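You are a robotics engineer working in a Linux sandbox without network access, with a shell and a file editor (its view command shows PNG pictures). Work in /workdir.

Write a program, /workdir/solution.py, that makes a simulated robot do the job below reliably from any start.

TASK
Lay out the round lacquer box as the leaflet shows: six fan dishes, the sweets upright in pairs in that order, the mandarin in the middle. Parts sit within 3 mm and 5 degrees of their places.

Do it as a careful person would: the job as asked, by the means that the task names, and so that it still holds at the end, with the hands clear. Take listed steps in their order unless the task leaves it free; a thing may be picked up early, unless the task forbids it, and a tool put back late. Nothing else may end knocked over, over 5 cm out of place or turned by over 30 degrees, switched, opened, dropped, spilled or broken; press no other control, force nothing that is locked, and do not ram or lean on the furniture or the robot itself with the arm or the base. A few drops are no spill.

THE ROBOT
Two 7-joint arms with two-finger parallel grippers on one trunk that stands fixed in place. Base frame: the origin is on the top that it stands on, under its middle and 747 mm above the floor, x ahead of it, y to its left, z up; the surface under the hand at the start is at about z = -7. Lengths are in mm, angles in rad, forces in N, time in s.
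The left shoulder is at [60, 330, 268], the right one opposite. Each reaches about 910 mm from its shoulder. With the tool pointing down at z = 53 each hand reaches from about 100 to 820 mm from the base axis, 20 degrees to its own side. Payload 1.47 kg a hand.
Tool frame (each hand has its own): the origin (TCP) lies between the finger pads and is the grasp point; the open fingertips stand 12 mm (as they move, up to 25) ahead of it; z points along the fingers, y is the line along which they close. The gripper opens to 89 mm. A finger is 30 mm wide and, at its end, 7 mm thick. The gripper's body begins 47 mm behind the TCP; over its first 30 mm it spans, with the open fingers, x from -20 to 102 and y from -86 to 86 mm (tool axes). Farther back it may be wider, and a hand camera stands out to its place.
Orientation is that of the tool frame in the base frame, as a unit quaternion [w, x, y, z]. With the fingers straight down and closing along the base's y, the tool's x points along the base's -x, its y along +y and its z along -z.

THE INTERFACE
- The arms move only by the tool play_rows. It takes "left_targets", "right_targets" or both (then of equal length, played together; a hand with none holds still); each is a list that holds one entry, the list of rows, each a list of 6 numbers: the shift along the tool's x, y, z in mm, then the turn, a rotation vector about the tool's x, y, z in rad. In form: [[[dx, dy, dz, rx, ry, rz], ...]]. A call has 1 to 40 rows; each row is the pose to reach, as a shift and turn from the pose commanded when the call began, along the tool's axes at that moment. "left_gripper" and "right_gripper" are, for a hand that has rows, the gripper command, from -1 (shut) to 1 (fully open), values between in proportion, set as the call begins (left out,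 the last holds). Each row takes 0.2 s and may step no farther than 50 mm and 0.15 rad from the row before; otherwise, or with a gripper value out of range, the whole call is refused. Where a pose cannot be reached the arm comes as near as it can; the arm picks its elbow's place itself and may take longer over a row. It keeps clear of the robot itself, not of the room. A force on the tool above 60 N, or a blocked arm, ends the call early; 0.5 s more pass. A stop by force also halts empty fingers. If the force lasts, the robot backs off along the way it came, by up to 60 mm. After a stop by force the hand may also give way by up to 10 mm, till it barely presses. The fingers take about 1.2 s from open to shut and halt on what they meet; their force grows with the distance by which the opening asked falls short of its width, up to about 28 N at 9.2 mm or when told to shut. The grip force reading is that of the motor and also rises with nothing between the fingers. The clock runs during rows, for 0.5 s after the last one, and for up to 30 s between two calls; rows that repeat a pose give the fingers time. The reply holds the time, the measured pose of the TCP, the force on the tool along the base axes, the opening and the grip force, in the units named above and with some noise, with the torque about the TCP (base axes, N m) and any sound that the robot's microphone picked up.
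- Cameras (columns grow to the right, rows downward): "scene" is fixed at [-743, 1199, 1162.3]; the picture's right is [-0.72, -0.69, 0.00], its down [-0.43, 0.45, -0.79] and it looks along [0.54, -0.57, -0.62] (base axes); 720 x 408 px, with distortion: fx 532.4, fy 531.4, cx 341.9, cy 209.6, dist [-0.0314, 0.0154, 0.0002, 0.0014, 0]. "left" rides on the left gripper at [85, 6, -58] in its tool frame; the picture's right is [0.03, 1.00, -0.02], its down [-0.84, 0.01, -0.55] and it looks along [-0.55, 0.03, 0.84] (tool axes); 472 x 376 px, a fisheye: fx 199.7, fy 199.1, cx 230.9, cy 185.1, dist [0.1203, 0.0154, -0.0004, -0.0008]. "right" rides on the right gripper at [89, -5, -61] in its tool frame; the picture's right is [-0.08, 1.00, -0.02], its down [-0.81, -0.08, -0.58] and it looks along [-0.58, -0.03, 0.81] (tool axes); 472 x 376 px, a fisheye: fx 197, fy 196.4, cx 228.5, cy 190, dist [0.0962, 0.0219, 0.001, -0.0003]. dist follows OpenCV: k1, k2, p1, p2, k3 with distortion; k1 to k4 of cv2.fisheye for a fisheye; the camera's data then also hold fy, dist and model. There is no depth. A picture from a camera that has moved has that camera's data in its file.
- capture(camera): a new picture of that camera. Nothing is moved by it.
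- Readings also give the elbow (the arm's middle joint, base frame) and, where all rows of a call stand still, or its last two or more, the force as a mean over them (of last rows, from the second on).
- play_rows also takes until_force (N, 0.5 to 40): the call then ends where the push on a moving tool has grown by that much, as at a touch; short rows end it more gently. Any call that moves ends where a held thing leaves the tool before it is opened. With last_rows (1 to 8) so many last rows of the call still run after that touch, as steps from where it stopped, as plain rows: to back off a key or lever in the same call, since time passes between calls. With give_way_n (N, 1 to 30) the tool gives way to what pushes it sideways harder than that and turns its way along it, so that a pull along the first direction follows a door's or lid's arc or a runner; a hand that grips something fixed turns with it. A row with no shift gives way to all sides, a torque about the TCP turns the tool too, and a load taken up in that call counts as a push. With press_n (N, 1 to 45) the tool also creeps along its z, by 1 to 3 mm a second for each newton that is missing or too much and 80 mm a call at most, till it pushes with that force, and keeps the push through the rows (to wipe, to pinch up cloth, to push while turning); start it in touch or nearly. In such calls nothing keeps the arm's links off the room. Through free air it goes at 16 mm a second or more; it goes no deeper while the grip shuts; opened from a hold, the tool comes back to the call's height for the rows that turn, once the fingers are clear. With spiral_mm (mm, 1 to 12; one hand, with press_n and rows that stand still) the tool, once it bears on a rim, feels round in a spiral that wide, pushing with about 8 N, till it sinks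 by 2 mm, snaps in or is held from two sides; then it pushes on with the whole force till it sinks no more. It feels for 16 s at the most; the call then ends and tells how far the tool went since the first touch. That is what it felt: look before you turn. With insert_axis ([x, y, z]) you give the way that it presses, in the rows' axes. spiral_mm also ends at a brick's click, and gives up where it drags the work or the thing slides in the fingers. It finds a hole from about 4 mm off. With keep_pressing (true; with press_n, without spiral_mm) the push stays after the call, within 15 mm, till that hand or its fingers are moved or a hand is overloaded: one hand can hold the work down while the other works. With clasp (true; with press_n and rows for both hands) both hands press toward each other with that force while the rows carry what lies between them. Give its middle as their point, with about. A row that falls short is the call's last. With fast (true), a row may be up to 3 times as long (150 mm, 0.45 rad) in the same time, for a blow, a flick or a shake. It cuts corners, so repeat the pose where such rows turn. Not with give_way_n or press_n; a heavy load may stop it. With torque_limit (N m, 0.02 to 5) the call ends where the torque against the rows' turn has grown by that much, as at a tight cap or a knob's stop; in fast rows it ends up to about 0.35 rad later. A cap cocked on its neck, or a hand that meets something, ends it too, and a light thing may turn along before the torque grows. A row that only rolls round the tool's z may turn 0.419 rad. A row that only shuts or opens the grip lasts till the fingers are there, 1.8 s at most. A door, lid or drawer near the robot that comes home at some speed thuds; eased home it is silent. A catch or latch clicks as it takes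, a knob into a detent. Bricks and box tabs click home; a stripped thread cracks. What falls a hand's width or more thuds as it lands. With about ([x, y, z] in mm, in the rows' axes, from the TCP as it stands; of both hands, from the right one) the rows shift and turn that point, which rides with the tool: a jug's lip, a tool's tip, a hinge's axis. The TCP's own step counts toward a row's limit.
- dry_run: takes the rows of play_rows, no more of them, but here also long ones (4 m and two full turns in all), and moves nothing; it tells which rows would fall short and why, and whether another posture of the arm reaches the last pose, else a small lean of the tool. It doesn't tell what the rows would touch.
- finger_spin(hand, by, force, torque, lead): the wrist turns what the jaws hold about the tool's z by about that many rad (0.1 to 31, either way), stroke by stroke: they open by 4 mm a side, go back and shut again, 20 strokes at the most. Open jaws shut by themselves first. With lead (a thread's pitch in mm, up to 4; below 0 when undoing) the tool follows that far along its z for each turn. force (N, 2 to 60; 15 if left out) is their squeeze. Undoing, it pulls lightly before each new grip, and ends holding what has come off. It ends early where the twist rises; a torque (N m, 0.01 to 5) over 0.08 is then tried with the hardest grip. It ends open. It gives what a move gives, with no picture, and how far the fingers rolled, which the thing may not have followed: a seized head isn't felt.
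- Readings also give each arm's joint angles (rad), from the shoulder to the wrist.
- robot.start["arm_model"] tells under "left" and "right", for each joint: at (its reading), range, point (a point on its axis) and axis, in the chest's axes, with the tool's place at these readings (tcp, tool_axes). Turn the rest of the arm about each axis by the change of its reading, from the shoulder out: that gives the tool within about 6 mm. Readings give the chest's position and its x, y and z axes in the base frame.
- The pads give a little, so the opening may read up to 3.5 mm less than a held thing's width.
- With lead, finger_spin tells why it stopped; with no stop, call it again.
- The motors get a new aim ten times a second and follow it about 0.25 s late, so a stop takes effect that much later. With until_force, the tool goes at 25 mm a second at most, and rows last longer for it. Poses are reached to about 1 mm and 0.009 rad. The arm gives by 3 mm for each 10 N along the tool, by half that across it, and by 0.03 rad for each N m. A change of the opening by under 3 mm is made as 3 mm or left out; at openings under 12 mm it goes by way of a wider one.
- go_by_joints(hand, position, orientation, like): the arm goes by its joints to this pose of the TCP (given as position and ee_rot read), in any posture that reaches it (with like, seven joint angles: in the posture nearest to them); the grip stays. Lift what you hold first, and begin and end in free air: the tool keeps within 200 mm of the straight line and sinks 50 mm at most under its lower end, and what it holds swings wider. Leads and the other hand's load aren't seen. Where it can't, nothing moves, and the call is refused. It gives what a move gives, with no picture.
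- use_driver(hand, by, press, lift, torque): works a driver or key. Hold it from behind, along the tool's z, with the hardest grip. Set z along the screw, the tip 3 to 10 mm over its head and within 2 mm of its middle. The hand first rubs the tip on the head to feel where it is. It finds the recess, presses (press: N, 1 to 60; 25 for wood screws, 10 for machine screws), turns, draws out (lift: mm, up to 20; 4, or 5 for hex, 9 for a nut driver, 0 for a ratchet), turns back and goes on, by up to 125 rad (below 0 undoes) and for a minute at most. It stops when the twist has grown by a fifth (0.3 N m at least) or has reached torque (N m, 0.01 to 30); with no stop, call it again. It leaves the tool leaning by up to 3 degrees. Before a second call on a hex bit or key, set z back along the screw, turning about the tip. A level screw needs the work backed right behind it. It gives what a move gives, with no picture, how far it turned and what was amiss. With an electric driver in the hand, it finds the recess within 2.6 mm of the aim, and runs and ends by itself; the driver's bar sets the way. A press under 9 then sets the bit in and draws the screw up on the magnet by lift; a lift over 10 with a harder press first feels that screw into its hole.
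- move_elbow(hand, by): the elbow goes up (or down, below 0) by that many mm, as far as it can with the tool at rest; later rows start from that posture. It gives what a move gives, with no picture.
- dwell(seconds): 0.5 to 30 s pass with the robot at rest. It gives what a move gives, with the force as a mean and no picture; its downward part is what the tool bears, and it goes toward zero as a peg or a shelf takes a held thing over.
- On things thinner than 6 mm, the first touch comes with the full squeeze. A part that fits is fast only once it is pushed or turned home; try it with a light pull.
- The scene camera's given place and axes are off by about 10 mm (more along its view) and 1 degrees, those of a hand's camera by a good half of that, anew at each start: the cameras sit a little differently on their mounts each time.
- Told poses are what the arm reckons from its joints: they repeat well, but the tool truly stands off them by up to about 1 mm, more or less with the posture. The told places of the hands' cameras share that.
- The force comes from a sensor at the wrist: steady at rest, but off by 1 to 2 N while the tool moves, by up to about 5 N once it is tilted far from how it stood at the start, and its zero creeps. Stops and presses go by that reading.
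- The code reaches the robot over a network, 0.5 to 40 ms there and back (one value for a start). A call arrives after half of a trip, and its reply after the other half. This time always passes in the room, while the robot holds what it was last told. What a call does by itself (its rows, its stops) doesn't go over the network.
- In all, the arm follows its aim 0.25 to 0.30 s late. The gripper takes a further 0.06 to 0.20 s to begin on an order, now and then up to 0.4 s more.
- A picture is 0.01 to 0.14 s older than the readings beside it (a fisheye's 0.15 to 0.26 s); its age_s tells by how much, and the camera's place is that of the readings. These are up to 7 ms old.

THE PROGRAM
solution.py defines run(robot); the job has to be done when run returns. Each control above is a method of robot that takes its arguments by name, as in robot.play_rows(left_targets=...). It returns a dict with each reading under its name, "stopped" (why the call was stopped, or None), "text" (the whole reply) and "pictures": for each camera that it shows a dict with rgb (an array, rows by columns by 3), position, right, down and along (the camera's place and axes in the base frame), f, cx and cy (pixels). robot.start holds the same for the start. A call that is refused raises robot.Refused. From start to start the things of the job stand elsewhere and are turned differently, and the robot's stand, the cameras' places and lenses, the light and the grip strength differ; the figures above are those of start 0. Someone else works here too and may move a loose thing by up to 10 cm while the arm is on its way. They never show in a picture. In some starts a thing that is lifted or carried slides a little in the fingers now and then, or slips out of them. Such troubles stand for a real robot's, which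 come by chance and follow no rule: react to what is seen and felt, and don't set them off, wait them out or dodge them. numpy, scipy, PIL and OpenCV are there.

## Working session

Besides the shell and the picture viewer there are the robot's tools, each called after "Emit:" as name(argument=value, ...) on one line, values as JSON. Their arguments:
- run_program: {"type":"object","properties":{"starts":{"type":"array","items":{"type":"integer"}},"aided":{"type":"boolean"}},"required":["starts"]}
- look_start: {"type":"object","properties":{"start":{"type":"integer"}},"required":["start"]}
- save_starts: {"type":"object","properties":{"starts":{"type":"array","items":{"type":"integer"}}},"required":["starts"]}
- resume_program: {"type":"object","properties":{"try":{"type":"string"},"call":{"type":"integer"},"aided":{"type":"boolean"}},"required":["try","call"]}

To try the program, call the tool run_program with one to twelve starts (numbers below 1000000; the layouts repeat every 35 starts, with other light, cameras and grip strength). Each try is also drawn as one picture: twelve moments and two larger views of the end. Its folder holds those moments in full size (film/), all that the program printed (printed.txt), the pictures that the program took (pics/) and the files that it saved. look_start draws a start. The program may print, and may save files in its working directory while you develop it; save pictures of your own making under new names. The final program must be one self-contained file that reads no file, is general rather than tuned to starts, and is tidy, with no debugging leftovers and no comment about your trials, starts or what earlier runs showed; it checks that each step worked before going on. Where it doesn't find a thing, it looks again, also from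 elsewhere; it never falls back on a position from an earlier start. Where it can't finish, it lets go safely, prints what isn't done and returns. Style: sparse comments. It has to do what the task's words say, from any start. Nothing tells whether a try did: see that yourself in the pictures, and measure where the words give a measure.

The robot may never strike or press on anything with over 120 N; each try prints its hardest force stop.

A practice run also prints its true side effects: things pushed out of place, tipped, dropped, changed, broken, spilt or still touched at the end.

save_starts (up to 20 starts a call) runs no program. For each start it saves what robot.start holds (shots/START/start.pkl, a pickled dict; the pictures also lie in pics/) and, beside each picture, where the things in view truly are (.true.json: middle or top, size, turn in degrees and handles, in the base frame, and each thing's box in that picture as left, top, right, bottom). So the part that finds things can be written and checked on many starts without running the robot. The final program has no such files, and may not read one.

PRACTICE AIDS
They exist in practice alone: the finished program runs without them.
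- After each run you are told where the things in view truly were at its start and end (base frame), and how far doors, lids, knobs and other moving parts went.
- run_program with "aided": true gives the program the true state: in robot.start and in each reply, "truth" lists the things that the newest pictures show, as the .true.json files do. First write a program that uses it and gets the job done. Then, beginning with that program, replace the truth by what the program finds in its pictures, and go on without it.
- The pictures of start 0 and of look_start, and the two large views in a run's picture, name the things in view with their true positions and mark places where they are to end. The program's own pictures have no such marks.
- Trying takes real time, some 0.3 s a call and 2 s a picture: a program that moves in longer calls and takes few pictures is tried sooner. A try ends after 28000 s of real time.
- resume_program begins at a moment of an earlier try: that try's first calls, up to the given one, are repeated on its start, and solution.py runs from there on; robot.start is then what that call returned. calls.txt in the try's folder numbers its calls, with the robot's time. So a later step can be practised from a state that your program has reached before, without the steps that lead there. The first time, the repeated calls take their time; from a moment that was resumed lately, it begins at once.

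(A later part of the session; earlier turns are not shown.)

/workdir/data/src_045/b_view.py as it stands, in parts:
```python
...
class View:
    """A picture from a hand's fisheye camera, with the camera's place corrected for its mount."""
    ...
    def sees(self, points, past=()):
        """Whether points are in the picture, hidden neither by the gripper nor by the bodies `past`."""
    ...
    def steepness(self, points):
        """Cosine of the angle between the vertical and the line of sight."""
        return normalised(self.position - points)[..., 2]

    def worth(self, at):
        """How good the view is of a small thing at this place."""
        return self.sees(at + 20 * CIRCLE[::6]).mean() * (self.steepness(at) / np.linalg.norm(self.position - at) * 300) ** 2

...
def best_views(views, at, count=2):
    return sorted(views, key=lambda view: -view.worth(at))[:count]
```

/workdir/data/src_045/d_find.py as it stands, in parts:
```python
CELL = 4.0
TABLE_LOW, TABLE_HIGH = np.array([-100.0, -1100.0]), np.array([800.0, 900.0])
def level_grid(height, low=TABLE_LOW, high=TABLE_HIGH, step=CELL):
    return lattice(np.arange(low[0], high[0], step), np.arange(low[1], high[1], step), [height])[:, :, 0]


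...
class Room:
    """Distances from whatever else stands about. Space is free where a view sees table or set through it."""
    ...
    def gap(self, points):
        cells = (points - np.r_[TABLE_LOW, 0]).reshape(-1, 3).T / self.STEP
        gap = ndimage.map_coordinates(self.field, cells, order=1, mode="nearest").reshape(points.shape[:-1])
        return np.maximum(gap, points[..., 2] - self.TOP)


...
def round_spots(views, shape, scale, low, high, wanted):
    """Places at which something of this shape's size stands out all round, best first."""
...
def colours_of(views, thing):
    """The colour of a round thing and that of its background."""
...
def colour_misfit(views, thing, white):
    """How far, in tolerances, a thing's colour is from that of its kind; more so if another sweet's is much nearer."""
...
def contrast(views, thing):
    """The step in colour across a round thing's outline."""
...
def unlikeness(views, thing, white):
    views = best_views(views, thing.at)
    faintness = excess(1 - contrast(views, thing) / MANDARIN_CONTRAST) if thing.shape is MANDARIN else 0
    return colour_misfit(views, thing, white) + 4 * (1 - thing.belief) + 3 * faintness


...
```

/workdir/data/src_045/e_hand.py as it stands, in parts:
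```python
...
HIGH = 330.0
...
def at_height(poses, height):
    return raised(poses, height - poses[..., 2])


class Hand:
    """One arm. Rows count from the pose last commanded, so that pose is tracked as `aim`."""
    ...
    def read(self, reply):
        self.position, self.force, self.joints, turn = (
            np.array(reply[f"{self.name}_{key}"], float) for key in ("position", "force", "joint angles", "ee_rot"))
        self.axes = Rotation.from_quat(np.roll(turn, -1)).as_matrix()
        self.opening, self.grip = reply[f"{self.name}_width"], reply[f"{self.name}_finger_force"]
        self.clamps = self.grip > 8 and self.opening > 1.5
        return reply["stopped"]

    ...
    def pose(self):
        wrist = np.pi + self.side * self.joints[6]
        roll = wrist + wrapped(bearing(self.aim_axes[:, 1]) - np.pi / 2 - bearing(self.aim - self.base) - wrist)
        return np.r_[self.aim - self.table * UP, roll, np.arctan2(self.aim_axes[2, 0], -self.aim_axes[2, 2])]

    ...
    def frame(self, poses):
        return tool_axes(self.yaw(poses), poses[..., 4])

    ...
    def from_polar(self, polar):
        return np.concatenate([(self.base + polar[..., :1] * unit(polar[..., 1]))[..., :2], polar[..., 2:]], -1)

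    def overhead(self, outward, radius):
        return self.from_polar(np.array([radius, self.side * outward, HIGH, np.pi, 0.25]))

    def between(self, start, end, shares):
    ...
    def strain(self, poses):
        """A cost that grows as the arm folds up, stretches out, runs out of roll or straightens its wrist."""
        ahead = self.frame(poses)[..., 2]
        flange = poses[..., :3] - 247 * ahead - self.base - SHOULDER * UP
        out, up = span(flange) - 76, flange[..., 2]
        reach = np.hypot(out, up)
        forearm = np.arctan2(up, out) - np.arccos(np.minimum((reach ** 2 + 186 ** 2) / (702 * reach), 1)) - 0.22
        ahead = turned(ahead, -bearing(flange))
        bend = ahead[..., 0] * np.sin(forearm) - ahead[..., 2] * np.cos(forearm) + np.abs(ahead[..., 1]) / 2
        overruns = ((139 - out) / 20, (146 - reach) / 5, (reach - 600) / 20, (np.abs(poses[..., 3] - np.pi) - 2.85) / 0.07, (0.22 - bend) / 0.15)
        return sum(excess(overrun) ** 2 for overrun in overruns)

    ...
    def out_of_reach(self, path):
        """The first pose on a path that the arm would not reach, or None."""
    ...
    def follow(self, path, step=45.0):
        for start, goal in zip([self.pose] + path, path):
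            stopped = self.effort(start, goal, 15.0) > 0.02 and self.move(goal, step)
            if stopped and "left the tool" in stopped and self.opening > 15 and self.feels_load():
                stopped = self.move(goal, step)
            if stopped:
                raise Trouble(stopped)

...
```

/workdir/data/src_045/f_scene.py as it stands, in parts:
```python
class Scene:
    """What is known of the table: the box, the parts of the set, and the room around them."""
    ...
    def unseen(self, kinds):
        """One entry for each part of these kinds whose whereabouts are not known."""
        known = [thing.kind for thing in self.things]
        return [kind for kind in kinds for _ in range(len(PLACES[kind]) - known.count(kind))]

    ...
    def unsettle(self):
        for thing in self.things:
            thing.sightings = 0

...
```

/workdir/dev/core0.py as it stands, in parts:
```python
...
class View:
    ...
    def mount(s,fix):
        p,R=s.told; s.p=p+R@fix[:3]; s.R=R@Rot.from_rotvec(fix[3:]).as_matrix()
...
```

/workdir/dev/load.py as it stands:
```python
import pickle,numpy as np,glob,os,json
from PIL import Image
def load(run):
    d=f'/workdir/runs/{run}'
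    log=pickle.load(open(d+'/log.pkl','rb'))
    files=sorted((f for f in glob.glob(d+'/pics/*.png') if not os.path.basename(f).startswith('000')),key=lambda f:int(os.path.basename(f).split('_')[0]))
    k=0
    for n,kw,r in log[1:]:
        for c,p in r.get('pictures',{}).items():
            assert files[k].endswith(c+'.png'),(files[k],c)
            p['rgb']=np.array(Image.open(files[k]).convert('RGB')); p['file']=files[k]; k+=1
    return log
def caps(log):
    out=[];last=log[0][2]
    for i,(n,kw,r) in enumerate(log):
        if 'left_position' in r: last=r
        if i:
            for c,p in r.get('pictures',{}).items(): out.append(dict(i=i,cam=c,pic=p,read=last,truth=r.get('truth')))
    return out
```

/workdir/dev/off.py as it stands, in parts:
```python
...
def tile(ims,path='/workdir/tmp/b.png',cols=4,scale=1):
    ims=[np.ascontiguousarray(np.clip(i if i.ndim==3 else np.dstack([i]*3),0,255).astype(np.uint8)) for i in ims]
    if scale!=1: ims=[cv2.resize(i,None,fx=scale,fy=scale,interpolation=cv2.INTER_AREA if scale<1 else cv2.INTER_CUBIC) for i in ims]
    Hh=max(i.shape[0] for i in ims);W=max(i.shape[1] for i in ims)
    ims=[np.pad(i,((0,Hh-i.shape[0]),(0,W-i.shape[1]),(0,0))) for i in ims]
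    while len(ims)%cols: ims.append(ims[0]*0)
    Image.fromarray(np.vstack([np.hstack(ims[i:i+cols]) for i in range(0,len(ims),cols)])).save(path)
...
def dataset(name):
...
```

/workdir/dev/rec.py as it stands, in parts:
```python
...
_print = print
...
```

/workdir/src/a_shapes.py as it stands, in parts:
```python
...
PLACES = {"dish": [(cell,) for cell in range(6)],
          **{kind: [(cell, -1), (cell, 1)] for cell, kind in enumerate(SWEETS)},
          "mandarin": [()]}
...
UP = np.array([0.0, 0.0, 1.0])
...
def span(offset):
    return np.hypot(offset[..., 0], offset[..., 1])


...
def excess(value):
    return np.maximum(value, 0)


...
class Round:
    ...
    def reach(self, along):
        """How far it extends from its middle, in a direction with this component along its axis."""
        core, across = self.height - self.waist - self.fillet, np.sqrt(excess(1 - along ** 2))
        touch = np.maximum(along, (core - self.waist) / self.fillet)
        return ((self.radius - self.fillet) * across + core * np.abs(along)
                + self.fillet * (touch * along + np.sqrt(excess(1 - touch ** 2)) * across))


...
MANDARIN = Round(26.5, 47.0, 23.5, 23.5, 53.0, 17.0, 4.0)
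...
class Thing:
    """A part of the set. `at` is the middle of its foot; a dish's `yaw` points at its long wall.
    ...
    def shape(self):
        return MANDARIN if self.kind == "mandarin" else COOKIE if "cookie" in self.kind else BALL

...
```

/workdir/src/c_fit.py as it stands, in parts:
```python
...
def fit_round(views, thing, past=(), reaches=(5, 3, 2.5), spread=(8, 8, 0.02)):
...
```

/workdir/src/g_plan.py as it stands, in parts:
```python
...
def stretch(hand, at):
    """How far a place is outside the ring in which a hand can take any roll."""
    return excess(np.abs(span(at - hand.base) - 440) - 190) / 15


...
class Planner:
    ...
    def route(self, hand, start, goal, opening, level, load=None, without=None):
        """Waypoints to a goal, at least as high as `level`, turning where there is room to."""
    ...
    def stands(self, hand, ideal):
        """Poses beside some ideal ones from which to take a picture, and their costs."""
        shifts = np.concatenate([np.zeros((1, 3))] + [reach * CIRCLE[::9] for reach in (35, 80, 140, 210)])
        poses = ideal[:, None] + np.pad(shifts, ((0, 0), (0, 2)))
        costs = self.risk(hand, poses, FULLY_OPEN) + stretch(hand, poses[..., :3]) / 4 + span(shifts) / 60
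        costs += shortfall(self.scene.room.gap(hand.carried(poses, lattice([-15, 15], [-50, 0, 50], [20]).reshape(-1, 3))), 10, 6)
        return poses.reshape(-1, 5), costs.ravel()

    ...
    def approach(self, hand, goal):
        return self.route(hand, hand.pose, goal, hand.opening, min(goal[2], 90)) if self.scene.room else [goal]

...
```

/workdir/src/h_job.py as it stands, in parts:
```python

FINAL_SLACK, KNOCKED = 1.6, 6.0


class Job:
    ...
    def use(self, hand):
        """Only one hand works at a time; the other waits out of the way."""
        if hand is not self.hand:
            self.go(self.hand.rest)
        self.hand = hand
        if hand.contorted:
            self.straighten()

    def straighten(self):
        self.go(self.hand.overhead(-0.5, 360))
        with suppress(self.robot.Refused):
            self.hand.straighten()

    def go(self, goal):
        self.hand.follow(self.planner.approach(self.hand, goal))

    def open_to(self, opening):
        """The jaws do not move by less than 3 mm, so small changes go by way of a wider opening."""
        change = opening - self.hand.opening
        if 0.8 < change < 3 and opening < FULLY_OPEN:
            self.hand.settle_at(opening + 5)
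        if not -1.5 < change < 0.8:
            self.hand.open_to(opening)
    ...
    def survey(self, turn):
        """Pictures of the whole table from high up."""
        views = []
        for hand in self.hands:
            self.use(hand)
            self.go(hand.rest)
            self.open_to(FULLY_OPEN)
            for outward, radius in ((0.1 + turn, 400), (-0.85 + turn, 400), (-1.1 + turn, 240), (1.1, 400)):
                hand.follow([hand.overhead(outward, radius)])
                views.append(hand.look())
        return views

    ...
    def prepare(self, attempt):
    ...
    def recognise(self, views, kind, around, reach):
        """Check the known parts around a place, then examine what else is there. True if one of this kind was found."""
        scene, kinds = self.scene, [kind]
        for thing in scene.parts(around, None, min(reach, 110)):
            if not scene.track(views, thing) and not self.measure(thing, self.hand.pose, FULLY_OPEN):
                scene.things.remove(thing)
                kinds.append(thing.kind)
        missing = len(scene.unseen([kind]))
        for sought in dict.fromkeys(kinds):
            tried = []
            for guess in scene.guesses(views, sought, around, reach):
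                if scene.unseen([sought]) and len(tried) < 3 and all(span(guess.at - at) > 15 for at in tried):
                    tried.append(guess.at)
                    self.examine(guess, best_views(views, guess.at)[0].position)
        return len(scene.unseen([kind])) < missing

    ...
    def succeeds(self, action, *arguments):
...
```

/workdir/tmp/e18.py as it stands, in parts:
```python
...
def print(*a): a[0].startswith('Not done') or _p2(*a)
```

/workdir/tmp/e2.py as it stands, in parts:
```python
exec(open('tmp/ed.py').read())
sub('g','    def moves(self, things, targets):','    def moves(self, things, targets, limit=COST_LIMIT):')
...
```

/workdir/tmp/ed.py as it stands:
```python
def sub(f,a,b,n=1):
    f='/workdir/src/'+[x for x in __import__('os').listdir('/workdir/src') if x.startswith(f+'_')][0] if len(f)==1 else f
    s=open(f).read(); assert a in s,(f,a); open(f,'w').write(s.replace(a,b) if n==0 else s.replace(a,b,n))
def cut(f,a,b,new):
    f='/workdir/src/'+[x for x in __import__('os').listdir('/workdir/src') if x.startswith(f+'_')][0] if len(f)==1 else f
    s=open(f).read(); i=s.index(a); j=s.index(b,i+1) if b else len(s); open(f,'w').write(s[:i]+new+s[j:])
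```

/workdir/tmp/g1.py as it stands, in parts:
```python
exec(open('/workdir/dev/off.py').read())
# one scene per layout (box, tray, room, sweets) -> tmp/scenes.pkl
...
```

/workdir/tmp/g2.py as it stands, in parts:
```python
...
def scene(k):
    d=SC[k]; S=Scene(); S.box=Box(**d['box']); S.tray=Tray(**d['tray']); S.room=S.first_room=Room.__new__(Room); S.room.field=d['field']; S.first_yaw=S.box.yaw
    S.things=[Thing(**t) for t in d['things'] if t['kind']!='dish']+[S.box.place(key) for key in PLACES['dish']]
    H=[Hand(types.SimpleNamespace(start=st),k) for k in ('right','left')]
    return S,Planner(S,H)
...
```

View /workdir/runs/046_start205/film.png

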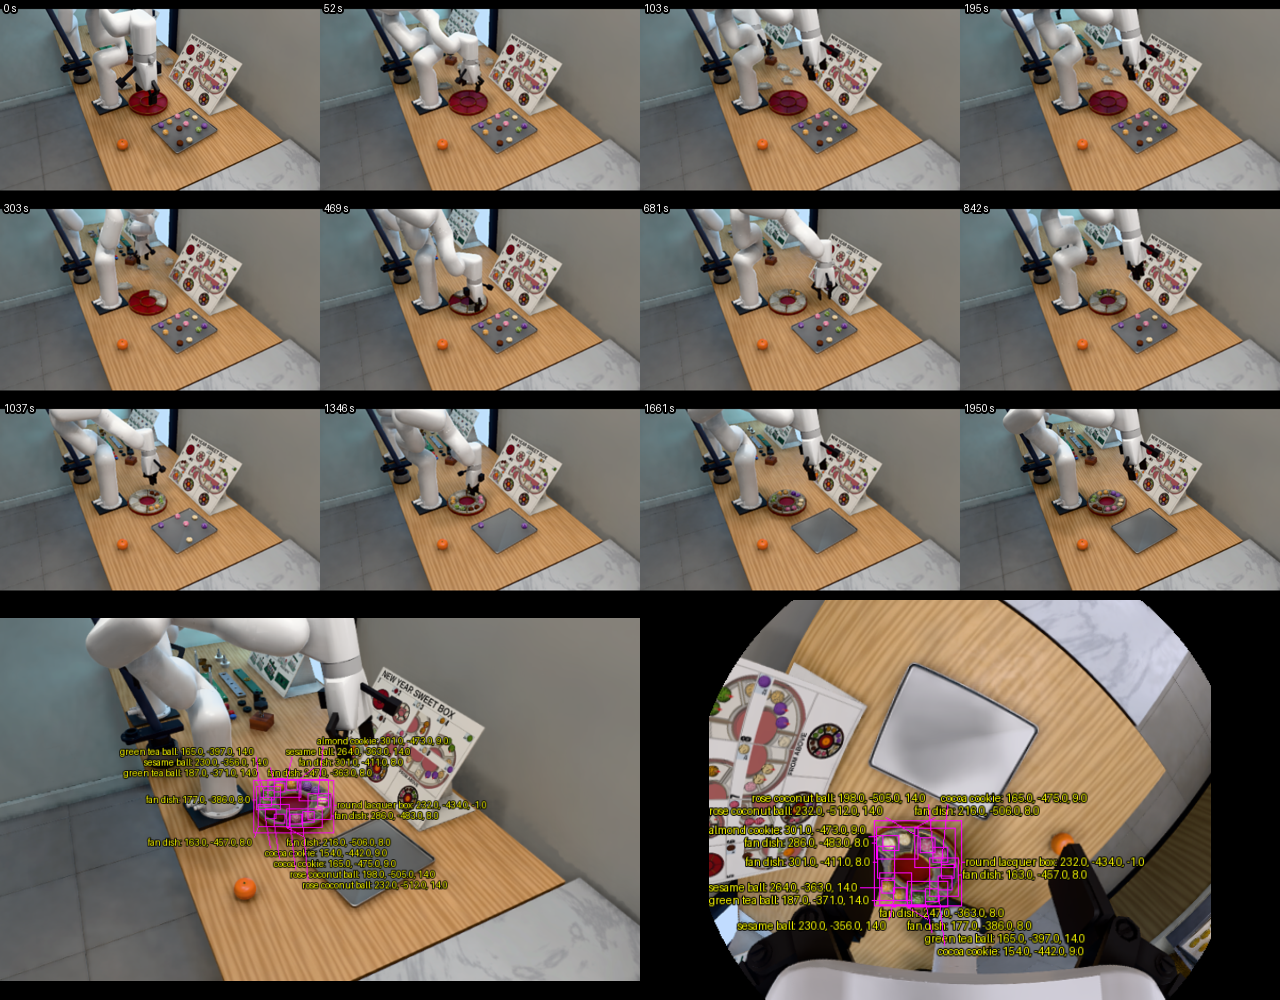

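```bash
cd /workdir && sed -n '1,16p' runs/046_start205/notes.txt | cut -c1-220; echo ...; sed -n '536,704p' runs/046_start205/notes.txt | grep -vE " track | box |dry" | cut -c1-220; grep -h "detect mandarin" runs/0*_start{30,65,100,135,170,1010}/notes.txt | cut -c1-200
```

```text
39/p14 mount right [-3.   4.3  1.2] [ 0.2  0.7 -0. ] E[ 0.3 -0.3  0.6] 0.5deg s0.9183 0.93 table -5.00
39/p14 mount right [-3.   3.5  1.6] [ 0.1  0.7 -0. ] E[ 0.3 -0.2 -0.3] 0.5deg s0.9200 0.93 table -5.00
46/p14  lower 0.33 [-0.1  0.  -0.2] None
48/p14  lower 15.13 [-0.1 -0.3 -0.5] stopped in row 4 (right hand):
49/p14 mount right [-3.   4.3  1.3] [ 0.2  0.7 -0. ] E[ 0.3 -0.3  0.8] 0.5deg s0.9171 0.93 table -9.15
51/p15  box True 0.86 E[-0.1  0.1  0.7] 0.5deg
76/p21 mount left [ 1.7 -2.8 -3.4] [-0.2  0.6  0.2] E[ 0.6 -1.   0.4] 0.3deg s0.9175 0.92 table -5.00
76/p21 mount left [ 1.8 -3.1 -3. ] [-0.2  0.6  0.2] E[ 0.6 -1.  -0.1] 0.3deg s0.9173 0.90 table -5.00
81/p21  lower -0.02 [ 0.2 -0.1  0. ] None
83/p21  lower 14.78 [0.  0.1 0.4] stopped in row 5 (left hand): 
84/p21 mount left [ 1.7 -2.7 -3.6] [-0.2  0.6  0.2] E[ 0.5 -0.9  0.7] 0.3deg s0.9173 0.90 table -9.33
86/p22  box True 0.98 E[ 0.6 -0.3  0.4] 0.3deg
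100/p26  straighten [ 0.5 -0.6 -0.   2.4 -0.   1.1  0. ]
110/p30 detect dish (array([ 240.6, -434.3,   -0.3]), 650) unseen ssggccrraattm ['d1.19[405.5 -72.2   0. ]', 'd1.18E[ 0.2 -1.3  0.8] 0.4deg', 'd1.13E[-0.6 -1.2  0.8] -0.4deg', 'd1.09[ 343.8 -241.4    0. ]', 'd1.08E[ 1.4 
110/p30 detect mandarin (array([ 240.6, -434.3,   -0.3]), 650) unseen ssggccrraattm []
116/p32 detect sesame ball (array([ 287. , -706.5,    0. ]), 170) unseen m ['c1.00E[ 0.1 -0.7  0.7]', 'c1.00E[ 0.7 -1.5  0.7]', 't0.92E[-0.1  0.2  0.7]', 't1.00[ 378.3 -748.6    3.9]', 's1.00E[-0.3 -0.2  0.7]', 's1.00E[ 
...
948/p130  straighten [ 0.5 -0.6 -0.   2.4 -0.   1.1  0. ]
949/p130 PUSH taro  right 0.12 [ 298.6 -394.    52.8    2.3    0. ] (5, 1) [ 302.7 -392.1   52.8    2.3    0. ] [  0.    4.  -41.9] 31.12
953/p130  grip 36.12 36.00 0.00
955/p131  MISS taro  (5, 1) True [-2.5  0.2] 
957/p131  lower 0.18 [ 0.4 -0.6 -1.1] None
963/p132  MISS taro  (5, 1) True [0.3 0.1] 
970/p134 GUESS manda [ 287.  -706.5    0. ] ['[ 228.7 -555.6    0. ]0.72']
985/p139 CONFIRM manda False [ 242.9 -591.6   43.9] None lean0 s0.13 2.99 true None
991/p141 GUESS manda [ 232.1 -435.1    0.1] []
1008/p149 detect dish (array([ 231.9, -435. ,    0.5]), 650) unseen m []
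1008/p149 detect mandarin (array([ 231.9, -435. ,    0.5]), 650) unseen m []
1013/p150  MISS dish (2,) True [-0.4  0.3] E[ 0.3 -1.3  0.7] -0.0deg
1016/p151  MISS dish (3,) True [0.5 0. ] E[-0.7 -0.4 -0.4] -0.3deg
1019/p152  MISS almon (4, -1) True [ 0.8 -0.2] 
1022/p153  MISS almon (4, 1) True [ 1.2 -0.6] E[ 0.  -0.8 -0.4]
1022/p153 GUESS manda [ 231.9 -435.     0.5] ['[ 172.9 -457.4   11. ]0.99', '[ 501.4 -464.1    0. ]0.93', '[ 491.5 -612.2    0. ]0.92', '[ 502.4 -333.6    0. ]0.90']
1041/p158 CONFIRM manda False [ 172.1 -458.3   11.8] None lean0 s0.25 4.62 true None
1061/p163 CONFIRM manda False [ 503.1 -459.1   12. ] None lean0 s0.25 4.62 true None
1079/p168 CONFIRM manda False [ 492.2 -609.1    0.2] None lean0 s0.28 4.62 true None
1083/p168  straighten [ 0.5 -0.6 -0.   2.4 -0.   1.1  0. ]
1089/p170 GUESS manda [ 287.  -706.5    0. ] ['[ 232.2 -536.    11. ]0.68']
1104/p175 CONFIRM manda False [ 228.5 -520.6   -0.9] None lean0 s0.25 6.38 true None
1110/p177 GUESS manda [ 231.4 -434.6   -0.1] ['[ 215.8 -443.9    7.3]0.61']
1125/p182 CONFIRM manda False [ 214.2 -447.6    2.5] None lean0 s0.24 5.47 true None
1142/p190 detect dish (array([ 230.9, -434.4,   -0.7]), 650) unseen m []
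1142/p190 detect mandarin (array([ 230.9, -434.4,   -0.7]), 650) unseen m []
1147/p191  MISS dish (2,) True [-0.3  0.4] E[ 0.2 -0.5  0. ] 0.1deg
1150/p192  MISS dish (3,) True [ 0.7 -0. ] E[ 0.8 -0.4 -0.5] -0.2deg
1153/p193  MISS almon (4, 1) True [ 1.3 -0.5] E[ 0.2 -0.7 -0.1]
1153/p193 GUESS manda [ 230.9 -434.4   -0.7] ['[ -55.3 -362.8    0. ]0.83', '[ 489.5 -611.5    0. ]0.92', '[ 513.4 -331.7    0. ]0.84', '[ 172.2 -458.1   11. ]0.92']
1179/p198 CONFIRM manda False [ -29.7 -331.8   29.5] None lean0 s0.38 3.31 true None
1180/p198  STOP the arm fell short [ 0.7 -0.5  0.1]
109/p28 detect mandarin (array([ 239.9, -433.5,    0. ]), 650) unseen ssggccrraatt ['m0.85[ -14.1 -657.    -0. ]']
107/p28 detect mandarin (array([ 239.7, -433.9,    0. ]), 650) unseen ssggccrraatt ['m0.85[ -14.6 -657.5    0. ]']
106/p28 detect mandarin (array([ 239.9, -433.8,    0. ]), 650) unseen ssggccrraatt ['m0.84[ -14.  -657.9    0. ]']
114/p28 detect mandarin (array([ 240. , -433.7,    0. ]), 650) unseen ssggccrraatt ['m0.85[ -14.2 -657.4   -0. ]']
106/p28 detect mandarin (array([ 240.2, -433.8,    0. ]), 650) unseen ssggccrraatt ['m0.85[ -14.3 -657.8    0. ]']
249/p70 detect mandarin (array([ 239.2, -433. ,   -0. ]), 650) unseen ssggccrraatt ['m0.76[   1.2 -663.7   -0. ]']
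109/p30 detect mandarin (array([ 240.3, -433.4,    0.1]), 650) unseen ssggccrraatt ['m0.84[  -2.5 -662.8    0. ]']
113/p30 detect mandarin (array([ 240.8, -435. ,   -0.3]), 650) unseen ssggccrraatt ['m0.92[ -15.5 -658.3    0. ]']grep: runs/0*_start65/notes.txt: No such file or directory
grep: runs/0*_start100/notes.txt: No such file or directory
grep: runs/0*_start1010/notes.txt: No such file or directory
```

```bash
cd /workdir && cat tmp/pp.py; python - <<'E'
import pickle,numpy as np
S=pickle.load(open('/workdir/tmp/scenes.pkl','rb'))
for k in sorted(S):
    m=[t['at'][:2].round() for t in S[k]['things'] if t['kind']=='mandarin']
    print(k,m and m[0],end='; ')
E
```

```text
import sys,glob,numpy as np,cv2
from PIL import Image
ims=[]
for a in sys.argv[1:]:
    if not a.isdigit(): run=a; continue
    f=[x for x in sorted(glob.glob(f'/workdir/runs/{run}/pics/*.png'),key=lambda f:int(f.split('/')[-1].split('_')[0])) if not x.split('/')[-1].startswith('000')][int(a)-1]; im=np.array(Image.open(f).convert('RGB')); cv2.putText(im,f'{run} p{a}',(3,14),0,0.5,(255,255,0),1); ims.append(im)
c=min(3,len(ims))
while len(ims)%c: ims.append(ims[0]*0)
Image.fromarray(np.vstack([np.hstack(ims[i:i+c]) for i in range(0,len(ims),c)])).save('/workdir/tmp/b.png')
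0 [ 240. -307.]; 1 [ 209. -536.]; 2 [ 315. -554.]; 3 [ 472. -725.]; 4 [584. -80.]; 5 [ 160. -823.]; 6 [ 324. -473.]; 8 [ 132. -455.]; 10 [ 269. -341.]; 11 [ 276. -812.]; 12 [ 349. -621.]; 13 [ 353. -779.]; 14 [ 324. -478.]; 15 [ 220. -842.]; 16 [  20. -196.]; 17 [ 294. -698.]; 18 [ 290. -437.]; 19 [  81. -211.]; 20 [ 303. -384.]; 21 [ 212. -767.]; 22 [ 489. -426.]; 23 [ 537. -667.]; 24 [ 307. -827.]; 26 [ 102. -725.]; 27 [  83. -213.]; 28 [ 128. -539.]; 29 [ 557. -772.]; 30 [ -16. -656.]; 31 [ 201. -520.]; 32 [ 357. -562.]; 33 [ 141. -461.]; 34 [ 313. -921.]; 
```

```bash
cd /workdir && cat > tmp/m1.py <<'E'
exec(open('/workdir/dev/off.py').read())
D=dataset('046_start205'); at=np.array([-15.,-657,0]); ims=[]
for e in [e for e in D.detect if e.kind[0]=='mandarin']:
    s=e.box.scale; print('white',e.white,'wood',[h.wood for h in D.hands.values()])
    sp=round_spots(e.v,MANDARIN,s,e.around[:2]-690,e.around[:2]+690,lambda p:np.ones(p.shape[:-1],bool))
    k=int(np.argmin(span(np.array(sp)-at))); print(' spot',k,len(sp),sp[k])
    bv=best_views(e.v,at); t,sh=fit_round(bv,Thing('mandarin',sp[k] if span(sp[k]-at)<30 else at,s)); t.belief=sh
    print(' fit',t.at,sh,'col',colour_misfit(bv,t,e.white),colours_of(bv,t),'con',contrast(bv,t),'unl',unlikeness(e.v,t,e.white),[round(v.worth(at),2) for v in e.v])
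    S=Scene(); S.box=e.box; S.tray=e.past[0]; S.things=e.things; R=Room(e.v,S.covered); print(' room',[R.gap((at+z*UP)[None])[0].round() for z in (0,50,100,140,200)])
    ims+=[v.raw for v in bv]
tile(ims,cols=3)
E
python tmp/m1.py
```

```text
white [-0.15  0.2 ] wood [array([ 0.2, -0.3], dtype=float32), array([ 0.2 , -0.23], dtype=float32)]
 spot 38 40 [ 182.62 -686.79    0.  ]
 fit [ -15.65 -657.04    0.  ] 1.0 col 1.0315224234868152 [[ 0.44 -1.18  4.62]
 [ 0.03 -0.04  4.93]] con 0.5019943727431563 unl 1.0315224234868152 [np.float64(0.0), np.float64(0.0), np.float64(0.0), np.float64(0.15), np.float64(0.0), np.float64(0.0), np.float64(0.0), np.float64(0.0)]
 room [np.float64(-2.0), np.float64(26.0), np.float64(76.0), np.float64(116.0), np.float64(176.0)]
white [-0.18  0.33] wood [array([ 0.2, -0.3], dtype=float32), array([ 0.2 , -0.23], dtype=float32)]
 spot 33 40 [-255.54 -646.92    0.  ]
 fit [ -15.39 -656.56    0.  ] 1.0 col 72.396302331878 [[9. 9. 9.]
 [9. 9. 9.]] con 0.5064061837486739 unl 72.396302331878 [np.float64(0.0), np.float64(0.0), np.float64(0.0), np.float64(0.15), np.float64(0.0), np.float64(0.0), np.float64(0.0), np.float64(0.0)]
 room [np.float64(-2.0), np.float64(26.0), np.float64(76.0), np.float64(116.0), np.float64(176.0)]
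white [-0.18  0.33] wood [array([ 0.2, -0.3], dtype=float32), array([ 0.2 , -0.23], dtype=float32)]
 spot 34 40 [-260.56 -690.88    0.  ]
 fit [ -15.57 -656.81    0.  ] 1.0 col 72.396302331878 [[9. 9. 9.]
 [9. 9. 9.]] con 0.4905573139181665 unl 72.396302331878 [np.float64(0.0), np.float64(0.0), np.float64(0.0), np.float64(0.15), np.float64(0.0), np.float64(0.0), np.float64(0.0), np.float64(0.0)]
 room [np.float64(-2.0), np.float64(26.0), np.float64(76.0), np.float64(116.0), np.float64(176.0)]
```

View /workdir/tmp/b.png

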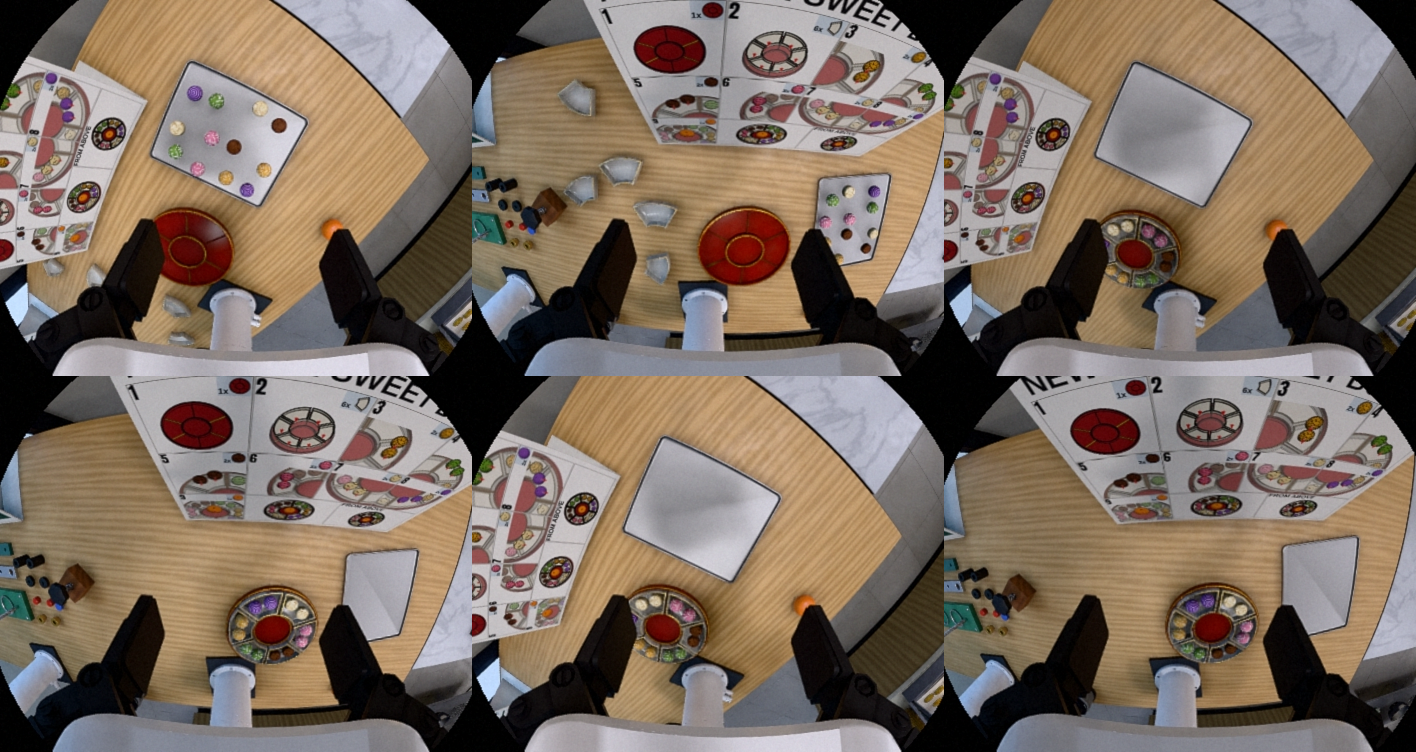

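```bash
cd /workdir && cat > tmp/m2.py <<'E'
exec(open('/workdir/dev/off.py').read())
L=load('046_start205')
for i in list(range(1154,1188)):
    n,k,r=L[i]
    if n=='dry_run': print(i,n,r['text'][:140])
    elif n!='capture': print(i,n,[x for x in k][0][:5],r.get('left_position'),r.get('left_joint angles'),re.findall(r'out of reach.{0,110}',r['text'])[:1])
E
python tmp/m2.py; grep -h "PLAN manda" runs/04[2-6]*/notes.txt runs/03[4-9]*/notes.txt | grep left | cut -c1-120 | sort -k6 | head -20
```

```text
1154 dry_run left hand would fall short: row 9, 10, 11 (row 9: the arm would meet the other arm; short by 29.0 mm and 0.035 rad; another posture of the a
1155 dry_run every row is in reach
1156 play_rows left_ [162.6, -36.2, 82.0] [0.723, -0.168, 0.663, 2.801, 0.401, 0.185, -0.267] []
1157 play_rows left_ [162.3, -35.5, 82.0] [0.613, -0.19, 0.784, 2.806, 0.298, 0.187, -0.002] []
1158 play_rows left_ [-108.0, -237.1, 82.1] [1.244, 0.541, 0.651, 1.979, -0.74, 0.52, 0.71] []
1160 dry_run left hand would fall short: row 8, 9 (row 8: the arm would meet the other arm; short by 65.0 mm and 0.0 rad; another posture of the arm reac
1161 dry_run left hand would fall short: row 1, 2, 3, 4, 5, 6, 7 (row 1: the arm would meet the robot's body; short by 50.0 mm and 0.0 rad; another postu
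1162 dry_run every row is in reach
1163 play_rows left_ [-204.3, -214.5, 90.8] [1.407, 0.782, 0.813, 1.578, -0.628, 1.065, 2.731] []
1165 dry_run left hand would fall short: row 2, 3, 4, 5 (row 2: the arm would meet the other arm; short by 14.0 mm and 0.297 rad; another posture of the 
1166 dry_run every row is in reach
1167 play_rows left_ [-204.1, -214.2, 90.5] [1.269, 0.923, 1.051, 1.562, -0.852, 1.171, 1.236] []
1169 dry_run left hand would fall short: row 2, 3, 4, 5 (row 2: the arm would meet the other arm; short by 15.0 mm and 0.297 rad; no clear posture reache
1170 dry_run left hand would fall short: row 2 (row 2: the arm would meet the other arm; short by 40.0 mm and 0.332 rad; another posture of the arm reach
1171 dry_run left hand would fall short: row 6, 7, 8 (row 6: the arm would meet the other arm; short by 62.0 mm and 0.087 rad; no clear posture reaches t
1172 dry_run every row is in reach
1173 play_rows left_ [-203.3, -214.6, 91.0] [1.225, 0.991, 1.143, 1.553, -0.941, 1.225, -0.278] []
1175 dry_run left hand would fall short: row 2, 3, 4, 5 (row 2: the arm would meet the other arm; short by 5.0 mm and 0.105 rad; no clear posture reaches
1176 dry_run left hand would fall short: row 2 (row 2: the arm would meet the other arm; short by 34.0 mm and 0.279 rad; another posture of the arm reach
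1177 dry_run every row is in reach
1178 play_rows left_ [-203.8, -214.1, 90.7] [1.22, 1.009, 1.162, 1.55, -0.96, 1.243, -1.822] []
1180 play_rows left_ [-172.9, -216.1, 91.3] [1.318, 0.749, 0.834, 1.646, -0.627, 1.033, -1.967] ['out of reach, approached as far as the arm can: row 2 (row 2: the arm would meet the other arm; short by 10.0 mm and 0.017']
1181 play_rows left_ [-172.8, -216.2, 91.1] [1.319, 0.75, 0.834, 1.642, -0.627, 1.035, -1.967] []
1182 play_rows left_ [-136.6, -129.5, 90.3] [1.059, 0.49, 0.977, 2.077, -0.545, 0.852, -1.962] []
1183 play_rows left_ [-137.0, -129.8, 320.4] [0.613, 1.009, 2.0, 1.901, -1.058, 1.546, 0.716] []
1184 play_rows left_ [-8.2, -156.4, 320.8] [0.349, 1.068, 2.042, 1.927, -1.094, 1.593, 0.747] ['out of reach, approached as far as the arm can: row 5 (row 5: the arm would meet the other arm; short by 38.0 mm and 0.07 ']
1185 play_rows left_ [-8.5, -156.3, 320.7] [0.351, 1.066, 2.042, 1.927, -1.094, 1.595, 0.747] []
1186 play_rows left_ [-8.5, -156.3, 320.7] [0.351, 1.066, 2.042, 1.927, -1.094, 1.595, 0.747] ['out of reach, approached as far as the arm can: row 1 (row 1: the arm would meet the other arm; short by 11.0 mm and 0.017']
1187 play_rows left_ [-8.5, -156.4, 320.7] [0.351, 1.066, 2.042, 1.927, -1.094, 1.595, 0.747] []
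812/p103 PLAN manda left 0.71 [ 239.5 -306.1   40.3    1.4    0. ] () [344.4 169.3  48.1   0.5   0. ] [  0.    0.  -40.3
957/p128 PLAN manda left 0.70 [ 239.5 -306.7   40.3    2.6    0. ] () [344.6 168.1  48.1   0.5   0. ] [  0.    0.  -40.3
1459/p300 PLAN manda left 0.47 [236.9 582.3  39.2   3.    0. ] () [345.5   4.6  46.    2.9   0. ] [  0.    0.  -39.2] 63
3173/p775 PLAN manda left 0.49 [236.9 582.8  39.2   2.2   0. ] () [346.1   4.8  46.1   1.9   0. ] [  0.    0.  -39.2] 63
1795/p397 PLAN manda left 0.47 [237.2 582.8  39.2   4.    0. ] () [345.9   4.8  46.5   4.    0. ] [  0.    0.  -39.2] 63
3489/p868 PLAN manda left 0.51 [237.3 582.5  39.2   4.8   0. ] () [345.5   4.9  45.6   4.5   0. ] [  0.    0.  -39.2] 63
835/p106 PLAN manda left 0.23 [345.6 168.4  48.3   0.5   0. ] () [344.  169.   48.3   0.5   0. ] [  0.    0.  -40.3] 70.
1095/p160 PLAN manda left 0.42 [357.   93.1  47.5   4.7   0. ] None [392.  256.   39.6   3.9   0. ] [  0.    0.  -39.6] 
992/p162 PLAN manda left 0.58 [370.8 462.7  39.2   2.3   0. ] () [345.9   4.6  46.7   2.4   0. ] [  0.    0.  -39.2] 63.
1265/p210 PLAN manda left 0.37 [391.3 254.3  39.6   2.8   0. ] () [353.9  92.4  48.8   3.3   0. ] [  0.    0.  -39.6] 66
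839/p116 PLAN manda left 2.61 [549.1 -34.   40.7   3.8   0.5] () [343.2   3.4  47.1   4.5   0.5] [ -3.2   0.  -40.7] 63.
2631/p632 PLAN manda left 8.34 [583.4 234.5  39.9   2.3   0.7] () [349.   10.9  46.8   1.9   0.7] [ -6.9   0.  -39.9] 63
```

```bash
cd /workdir && cat > tmp/m3.py <<'E'
exec(open('/workdir/dev/off.py').read())
st=pickle.load(open('/workdir/shots/1/start.pkl','rb')); SC=pickle.load(open('/workdir/tmp/scenes.pkl','rb'))
H=[Hand(types.SimpleNamespace(start=st),k) for k in ('right','left')]
def view(h,pose):
    F=h.frame(pose); A=F@h.mount[1]; p=dict(st['pictures'][h.name],position=pose[:3]+h.table*UP+F@h.mount[0],right=A[:,0],down=A[:,1],along=A[:,2]); return View(p,h)
def cover(stands):
    g=level_grid(25); w=0
    for h in H:
        for o,r in stands:
            v=view(h,h.overhead(o,r)); sight=g[:,:,None]+np.linspace(0,0.8,24)[:,None]*(v.position-g)[:,:,None]
            col=np.hypot(sight[...,0]-60,np.abs(sight[...,1])-330).min(-1)>62
            w=w+ndimage.minimum_filter(v.sees(g)&col,15)*v.steepness(g)**6
    im=cv2.applyColorMap((255*w/(w+0.05)).astype(np.uint8),cv2.COLORMAP_VIRIDIS)[...,::-1].copy()
    for d in SC.values():
        for t in d['things']:
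            if t['kind'] in('mandarin','dish'): cv2.circle(im,tuple(int(x) for x in ((t['at'][:2]-TABLE_LOW)/CELL)[::-1]),3 if t['kind']=='mandarin' else 1,(255,0,0) if t['kind']=='mandarin' else (0,0,0),-1)
    return im[:,::-1]
old=[(0.1,400),(-0.85,400),(-1.1,240),(1.1,400)]
tile([cover(old),cover(old+[(1.5,240)]),cover(old+[(1.55,300)]),cover(old+[(1.3,240)])],cols=2,scale=1.6)
E
python tmp/m3.py
```

```text
(no output)
```

View /workdir/tmp/b.png

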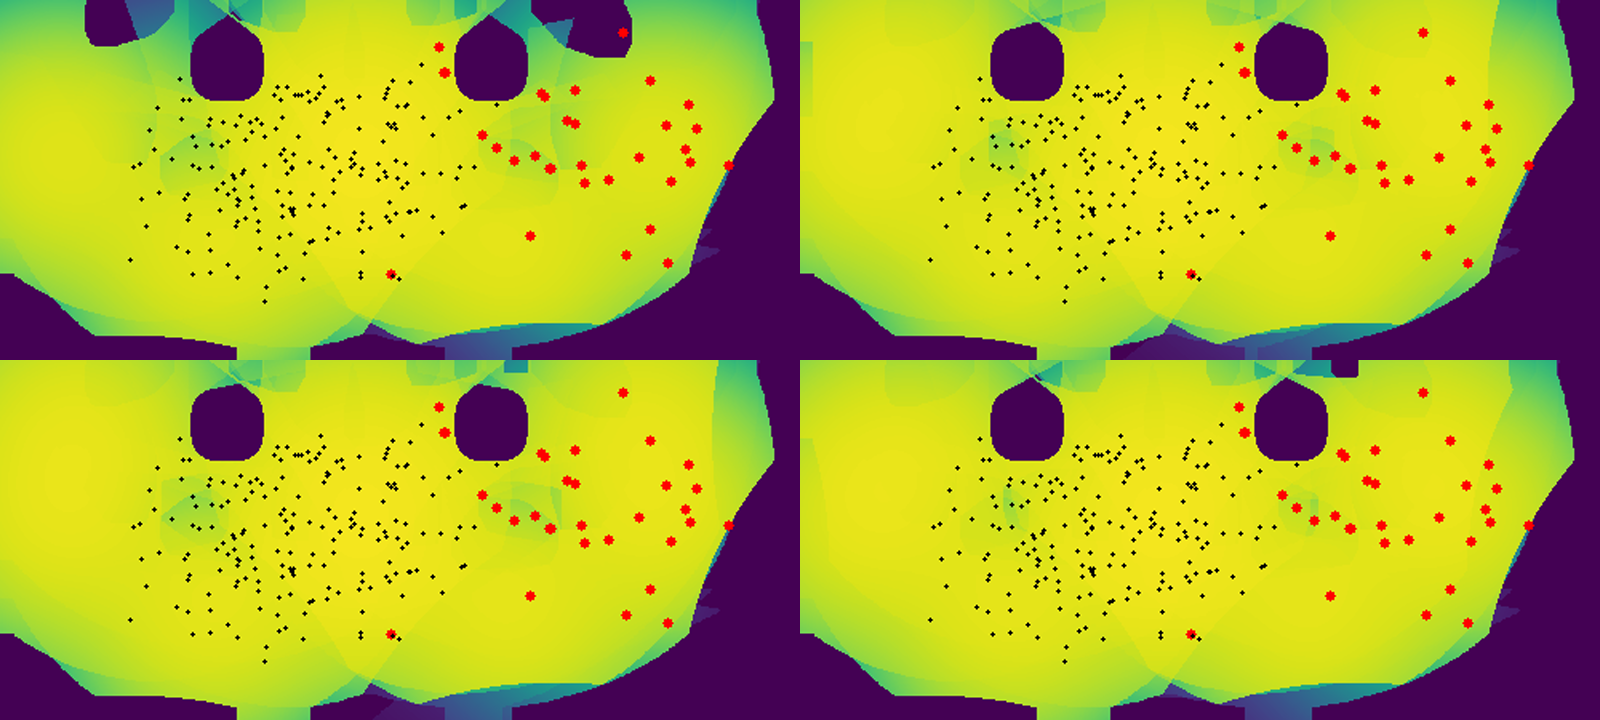

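```bash
cd /workdir && cp -r src data/src_046 && cat > tmp/e3.py <<'E'
exec(open('tmp/ed.py').read())
sub('e','''    def overhead(self, outward, radius):
        return self.from_polar(np.array([radius, self.side * outward, HIGH, np.pi, 0.25]))
''','''    def overhead(self, outward, radius, tilt=0.25):
        return self.from_polar(np.array([radius, self.side * outward, HIGH, np.pi, tilt]))

    def trespass(self, points):
        """How far points are behind the mast, or in the gap between it and the other arm."""
        return excess(np.minimum(30 - points[..., 0], 100 - self.side * points[..., 1]))
''')
sub('e','''        overruns = ((139 - out) / 20, (146 - reach) / 5, (reach - 600) / 20, (np.abs(poses[..., 3] - np.pi) - 2.85) / 0.07, (0.22 - bend) / 0.15)
''','''        overruns = ((139 - out) / 20, (146 - reach) / 5, (reach - 600) / 20, self.trespass(poses) / 10,
                    (np.abs(poses[..., 3] - np.pi) - 2.85) / 0.07, (0.22 - bend) / 0.15)
''')
sub('g','''    return excess(np.abs(span(at - hand.base) - 440) - 190) / 15
''','''    return excess(np.abs(span(at - hand.base) - 440) - 190) / 15 + hand.trespass(at) / 5
''')
sub('h','''            for outward, radius in ((0.1 + turn, 400), (-0.85 + turn, 400), (-1.1 + turn, 240), (1.1, 400)):
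                hand.follow([hand.overhead(outward, radius)])
''','''            for outward, *stand in SURVEY_STANDS:
                hand.follow([hand.overhead(outward + turn, *stand)])
''')
sub('h','''FINAL_SLACK, KNOCKED = 1.6, 6.0
''','''FINAL_SLACK, KNOCKED = 1.6, 6.0
SURVEY_STANDS = ((0.1, 400), (-0.85, 400), (-1.1, 240), (1.5, 240), (1.1, 400), (0.85, 400, 0.55))
''')
cut('h','    def straighten(self):','    def go(self, goal):','''    def straighten(self):
        """Bring the hand into the open, by a detour if the arm is hemmed in, and set the elbow right."""
        hand, planner, goal = self.hand, self.planner, self.hand.overhead(-0.5, 360)
        if self.scene.room and hand.out_of_reach(planner.approach(hand, goal)) is not None:
            poses, costs = planner.stands(hand, np.array([at_height(hand.pose, height) for height in (90, 200)]))
            for via in poses[np.argsort(costs)[:30]]:
                if hand.out_of_reach(planner.approach(hand, via) + planner.route(hand, via, goal, hand.opening, 90)) is None:
                    self.go(via)
                    break
        self.go(goal)
        with suppress(self.robot.Refused):
            hand.straighten()

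''')
sub('h','''                kinds.append(thing.kind)
        missing =''','''                kinds.append(thing.kind)
        scene.unsettle()
        missing =''')
E
python tmp/e3.py; sed -i 's/for o,r in stands/for o,*r in stands/; s/overhead(o,r)/overhead(o,*r)/; s/^tile(.*/tile([cover(old),cover(SURVEY_STANDS)],cols=2,scale=1.3)/' tmp/m3.py; python tmp/m3.py; cat mk; ls dev; grep -n -B6 -A6 "STOP the arm" runs/046_start1003/notes.txt | cut -c1-200
```

```text
#!/bin/bash
cd /workdir; if [ "$1" = final ]; then cat src/*.py > solution.py; else cat src/*.py dev/rec.py $1 > solution.py; fi; python -c "import solution" && wc -l solution.py
base0.py
cam.py
collect1.py
core0.py
dump.py
exp2.py
kin0.py
load.py
mont.py
off.py
rec.py
replay.py
stats.py
view.py
103-321/p51 GUESS dish [472.4   1.8   0. ] ['[470.7   4.1   2.5]1.00', '[470.7   4.1   2.5]1.00', '[470.7   4.1   2.5]1.00', '[470.7   4.1   2.5]1.00']
104-337/p56 CONFIRM dish True [470.9   3.9   0. ] None lean0 s0.78  true (0, array([ -2.9,  -0.9, -11.5]))
105-341/p56 PLAN dish left 1.74 [469.8   3.6  34.4   2.5   0. ] (5,) [ 261.1 -335.9   43.     0.6    0. ] [  0.   -1.1 -34.4] 74.32
106-345/p57  track dish True 0.88   E[-0.3 -0.4  0.8] 0.5deg
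107-347/p57  lower -1.32 [-0.3 -0.4  0.4] None
108-349/p57  grip 50.32 60.80 22.20
109:351/p57  STOP the arm fell short [ 0.  -0.3 -0.5]
110-351/p57 PRINT Trying again: the arm fell short
111-356/p57  lower 1.48 [-0.3 -0.2  3.3] None
112-358/p57  grip 67.32 67.20 0.10
113-361/p57  straighten [ 0.5 -0.6 -0.   2.4 -0.   1.1  0. ]
114-368/p59 GUESS dish [470.4   3.5   0. ] ['[470.8   0.8   0.3]1.00', '[470.8   0.8   0.3]1.00', '[468.3   4.1  12.1]1.00']
115-383/p64 CONFIRM dish True [470.8   0.2   0. ] None lean0 s0.91  true (0, array([ -1.8,  -0.2, -12. ]))
```

View /workdir/tmp/b.png

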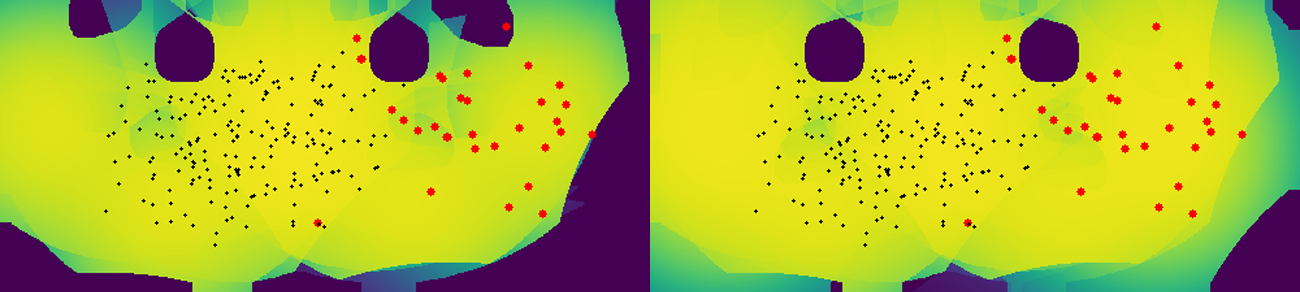

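```bash
cd /workdir && cat > tmp/x_stuck.py <<'E'

def _lay(self):
    for hand in self.hands:
        hand.follow([at_height(hand.pose, HIGH), hand.rest])
    self.prepare(0); _print('unseen', self.scene.unseen(PLACES))
    h = next(h for h in self.hands if h.name == 'left'); self.use(h)
    def P(x, y, z, r, t=0.): return np.array([x, y, z, r, t], float)
    self.go(P(162, -36, 91, 2.9, .3))
    self.succeeds(h.follow, [P(-108, -237, 91, 3.9, .3), P(-204, -214, 100, 5.5), P(-204, -214, 100, 3.1), P(-204, -214, 100, 1.6)])
    _print('at', h.pose)
    self.succeeds(h.follow, [P(-137, -129, 100, 1.5), P(-137, -129, 330, 3.14), h.overhead(-0.5, 500)])
    for k in range(4):
        _print('at', h.pose, h.joints)
        if self.succeeds(self.use, h) and not h.contorted: break
    _print('end', h.pose, h.joints)
Job.lay_out = _lay
E
./mk tmp/x_stuck.py
```

```text
2417 solution.py
```

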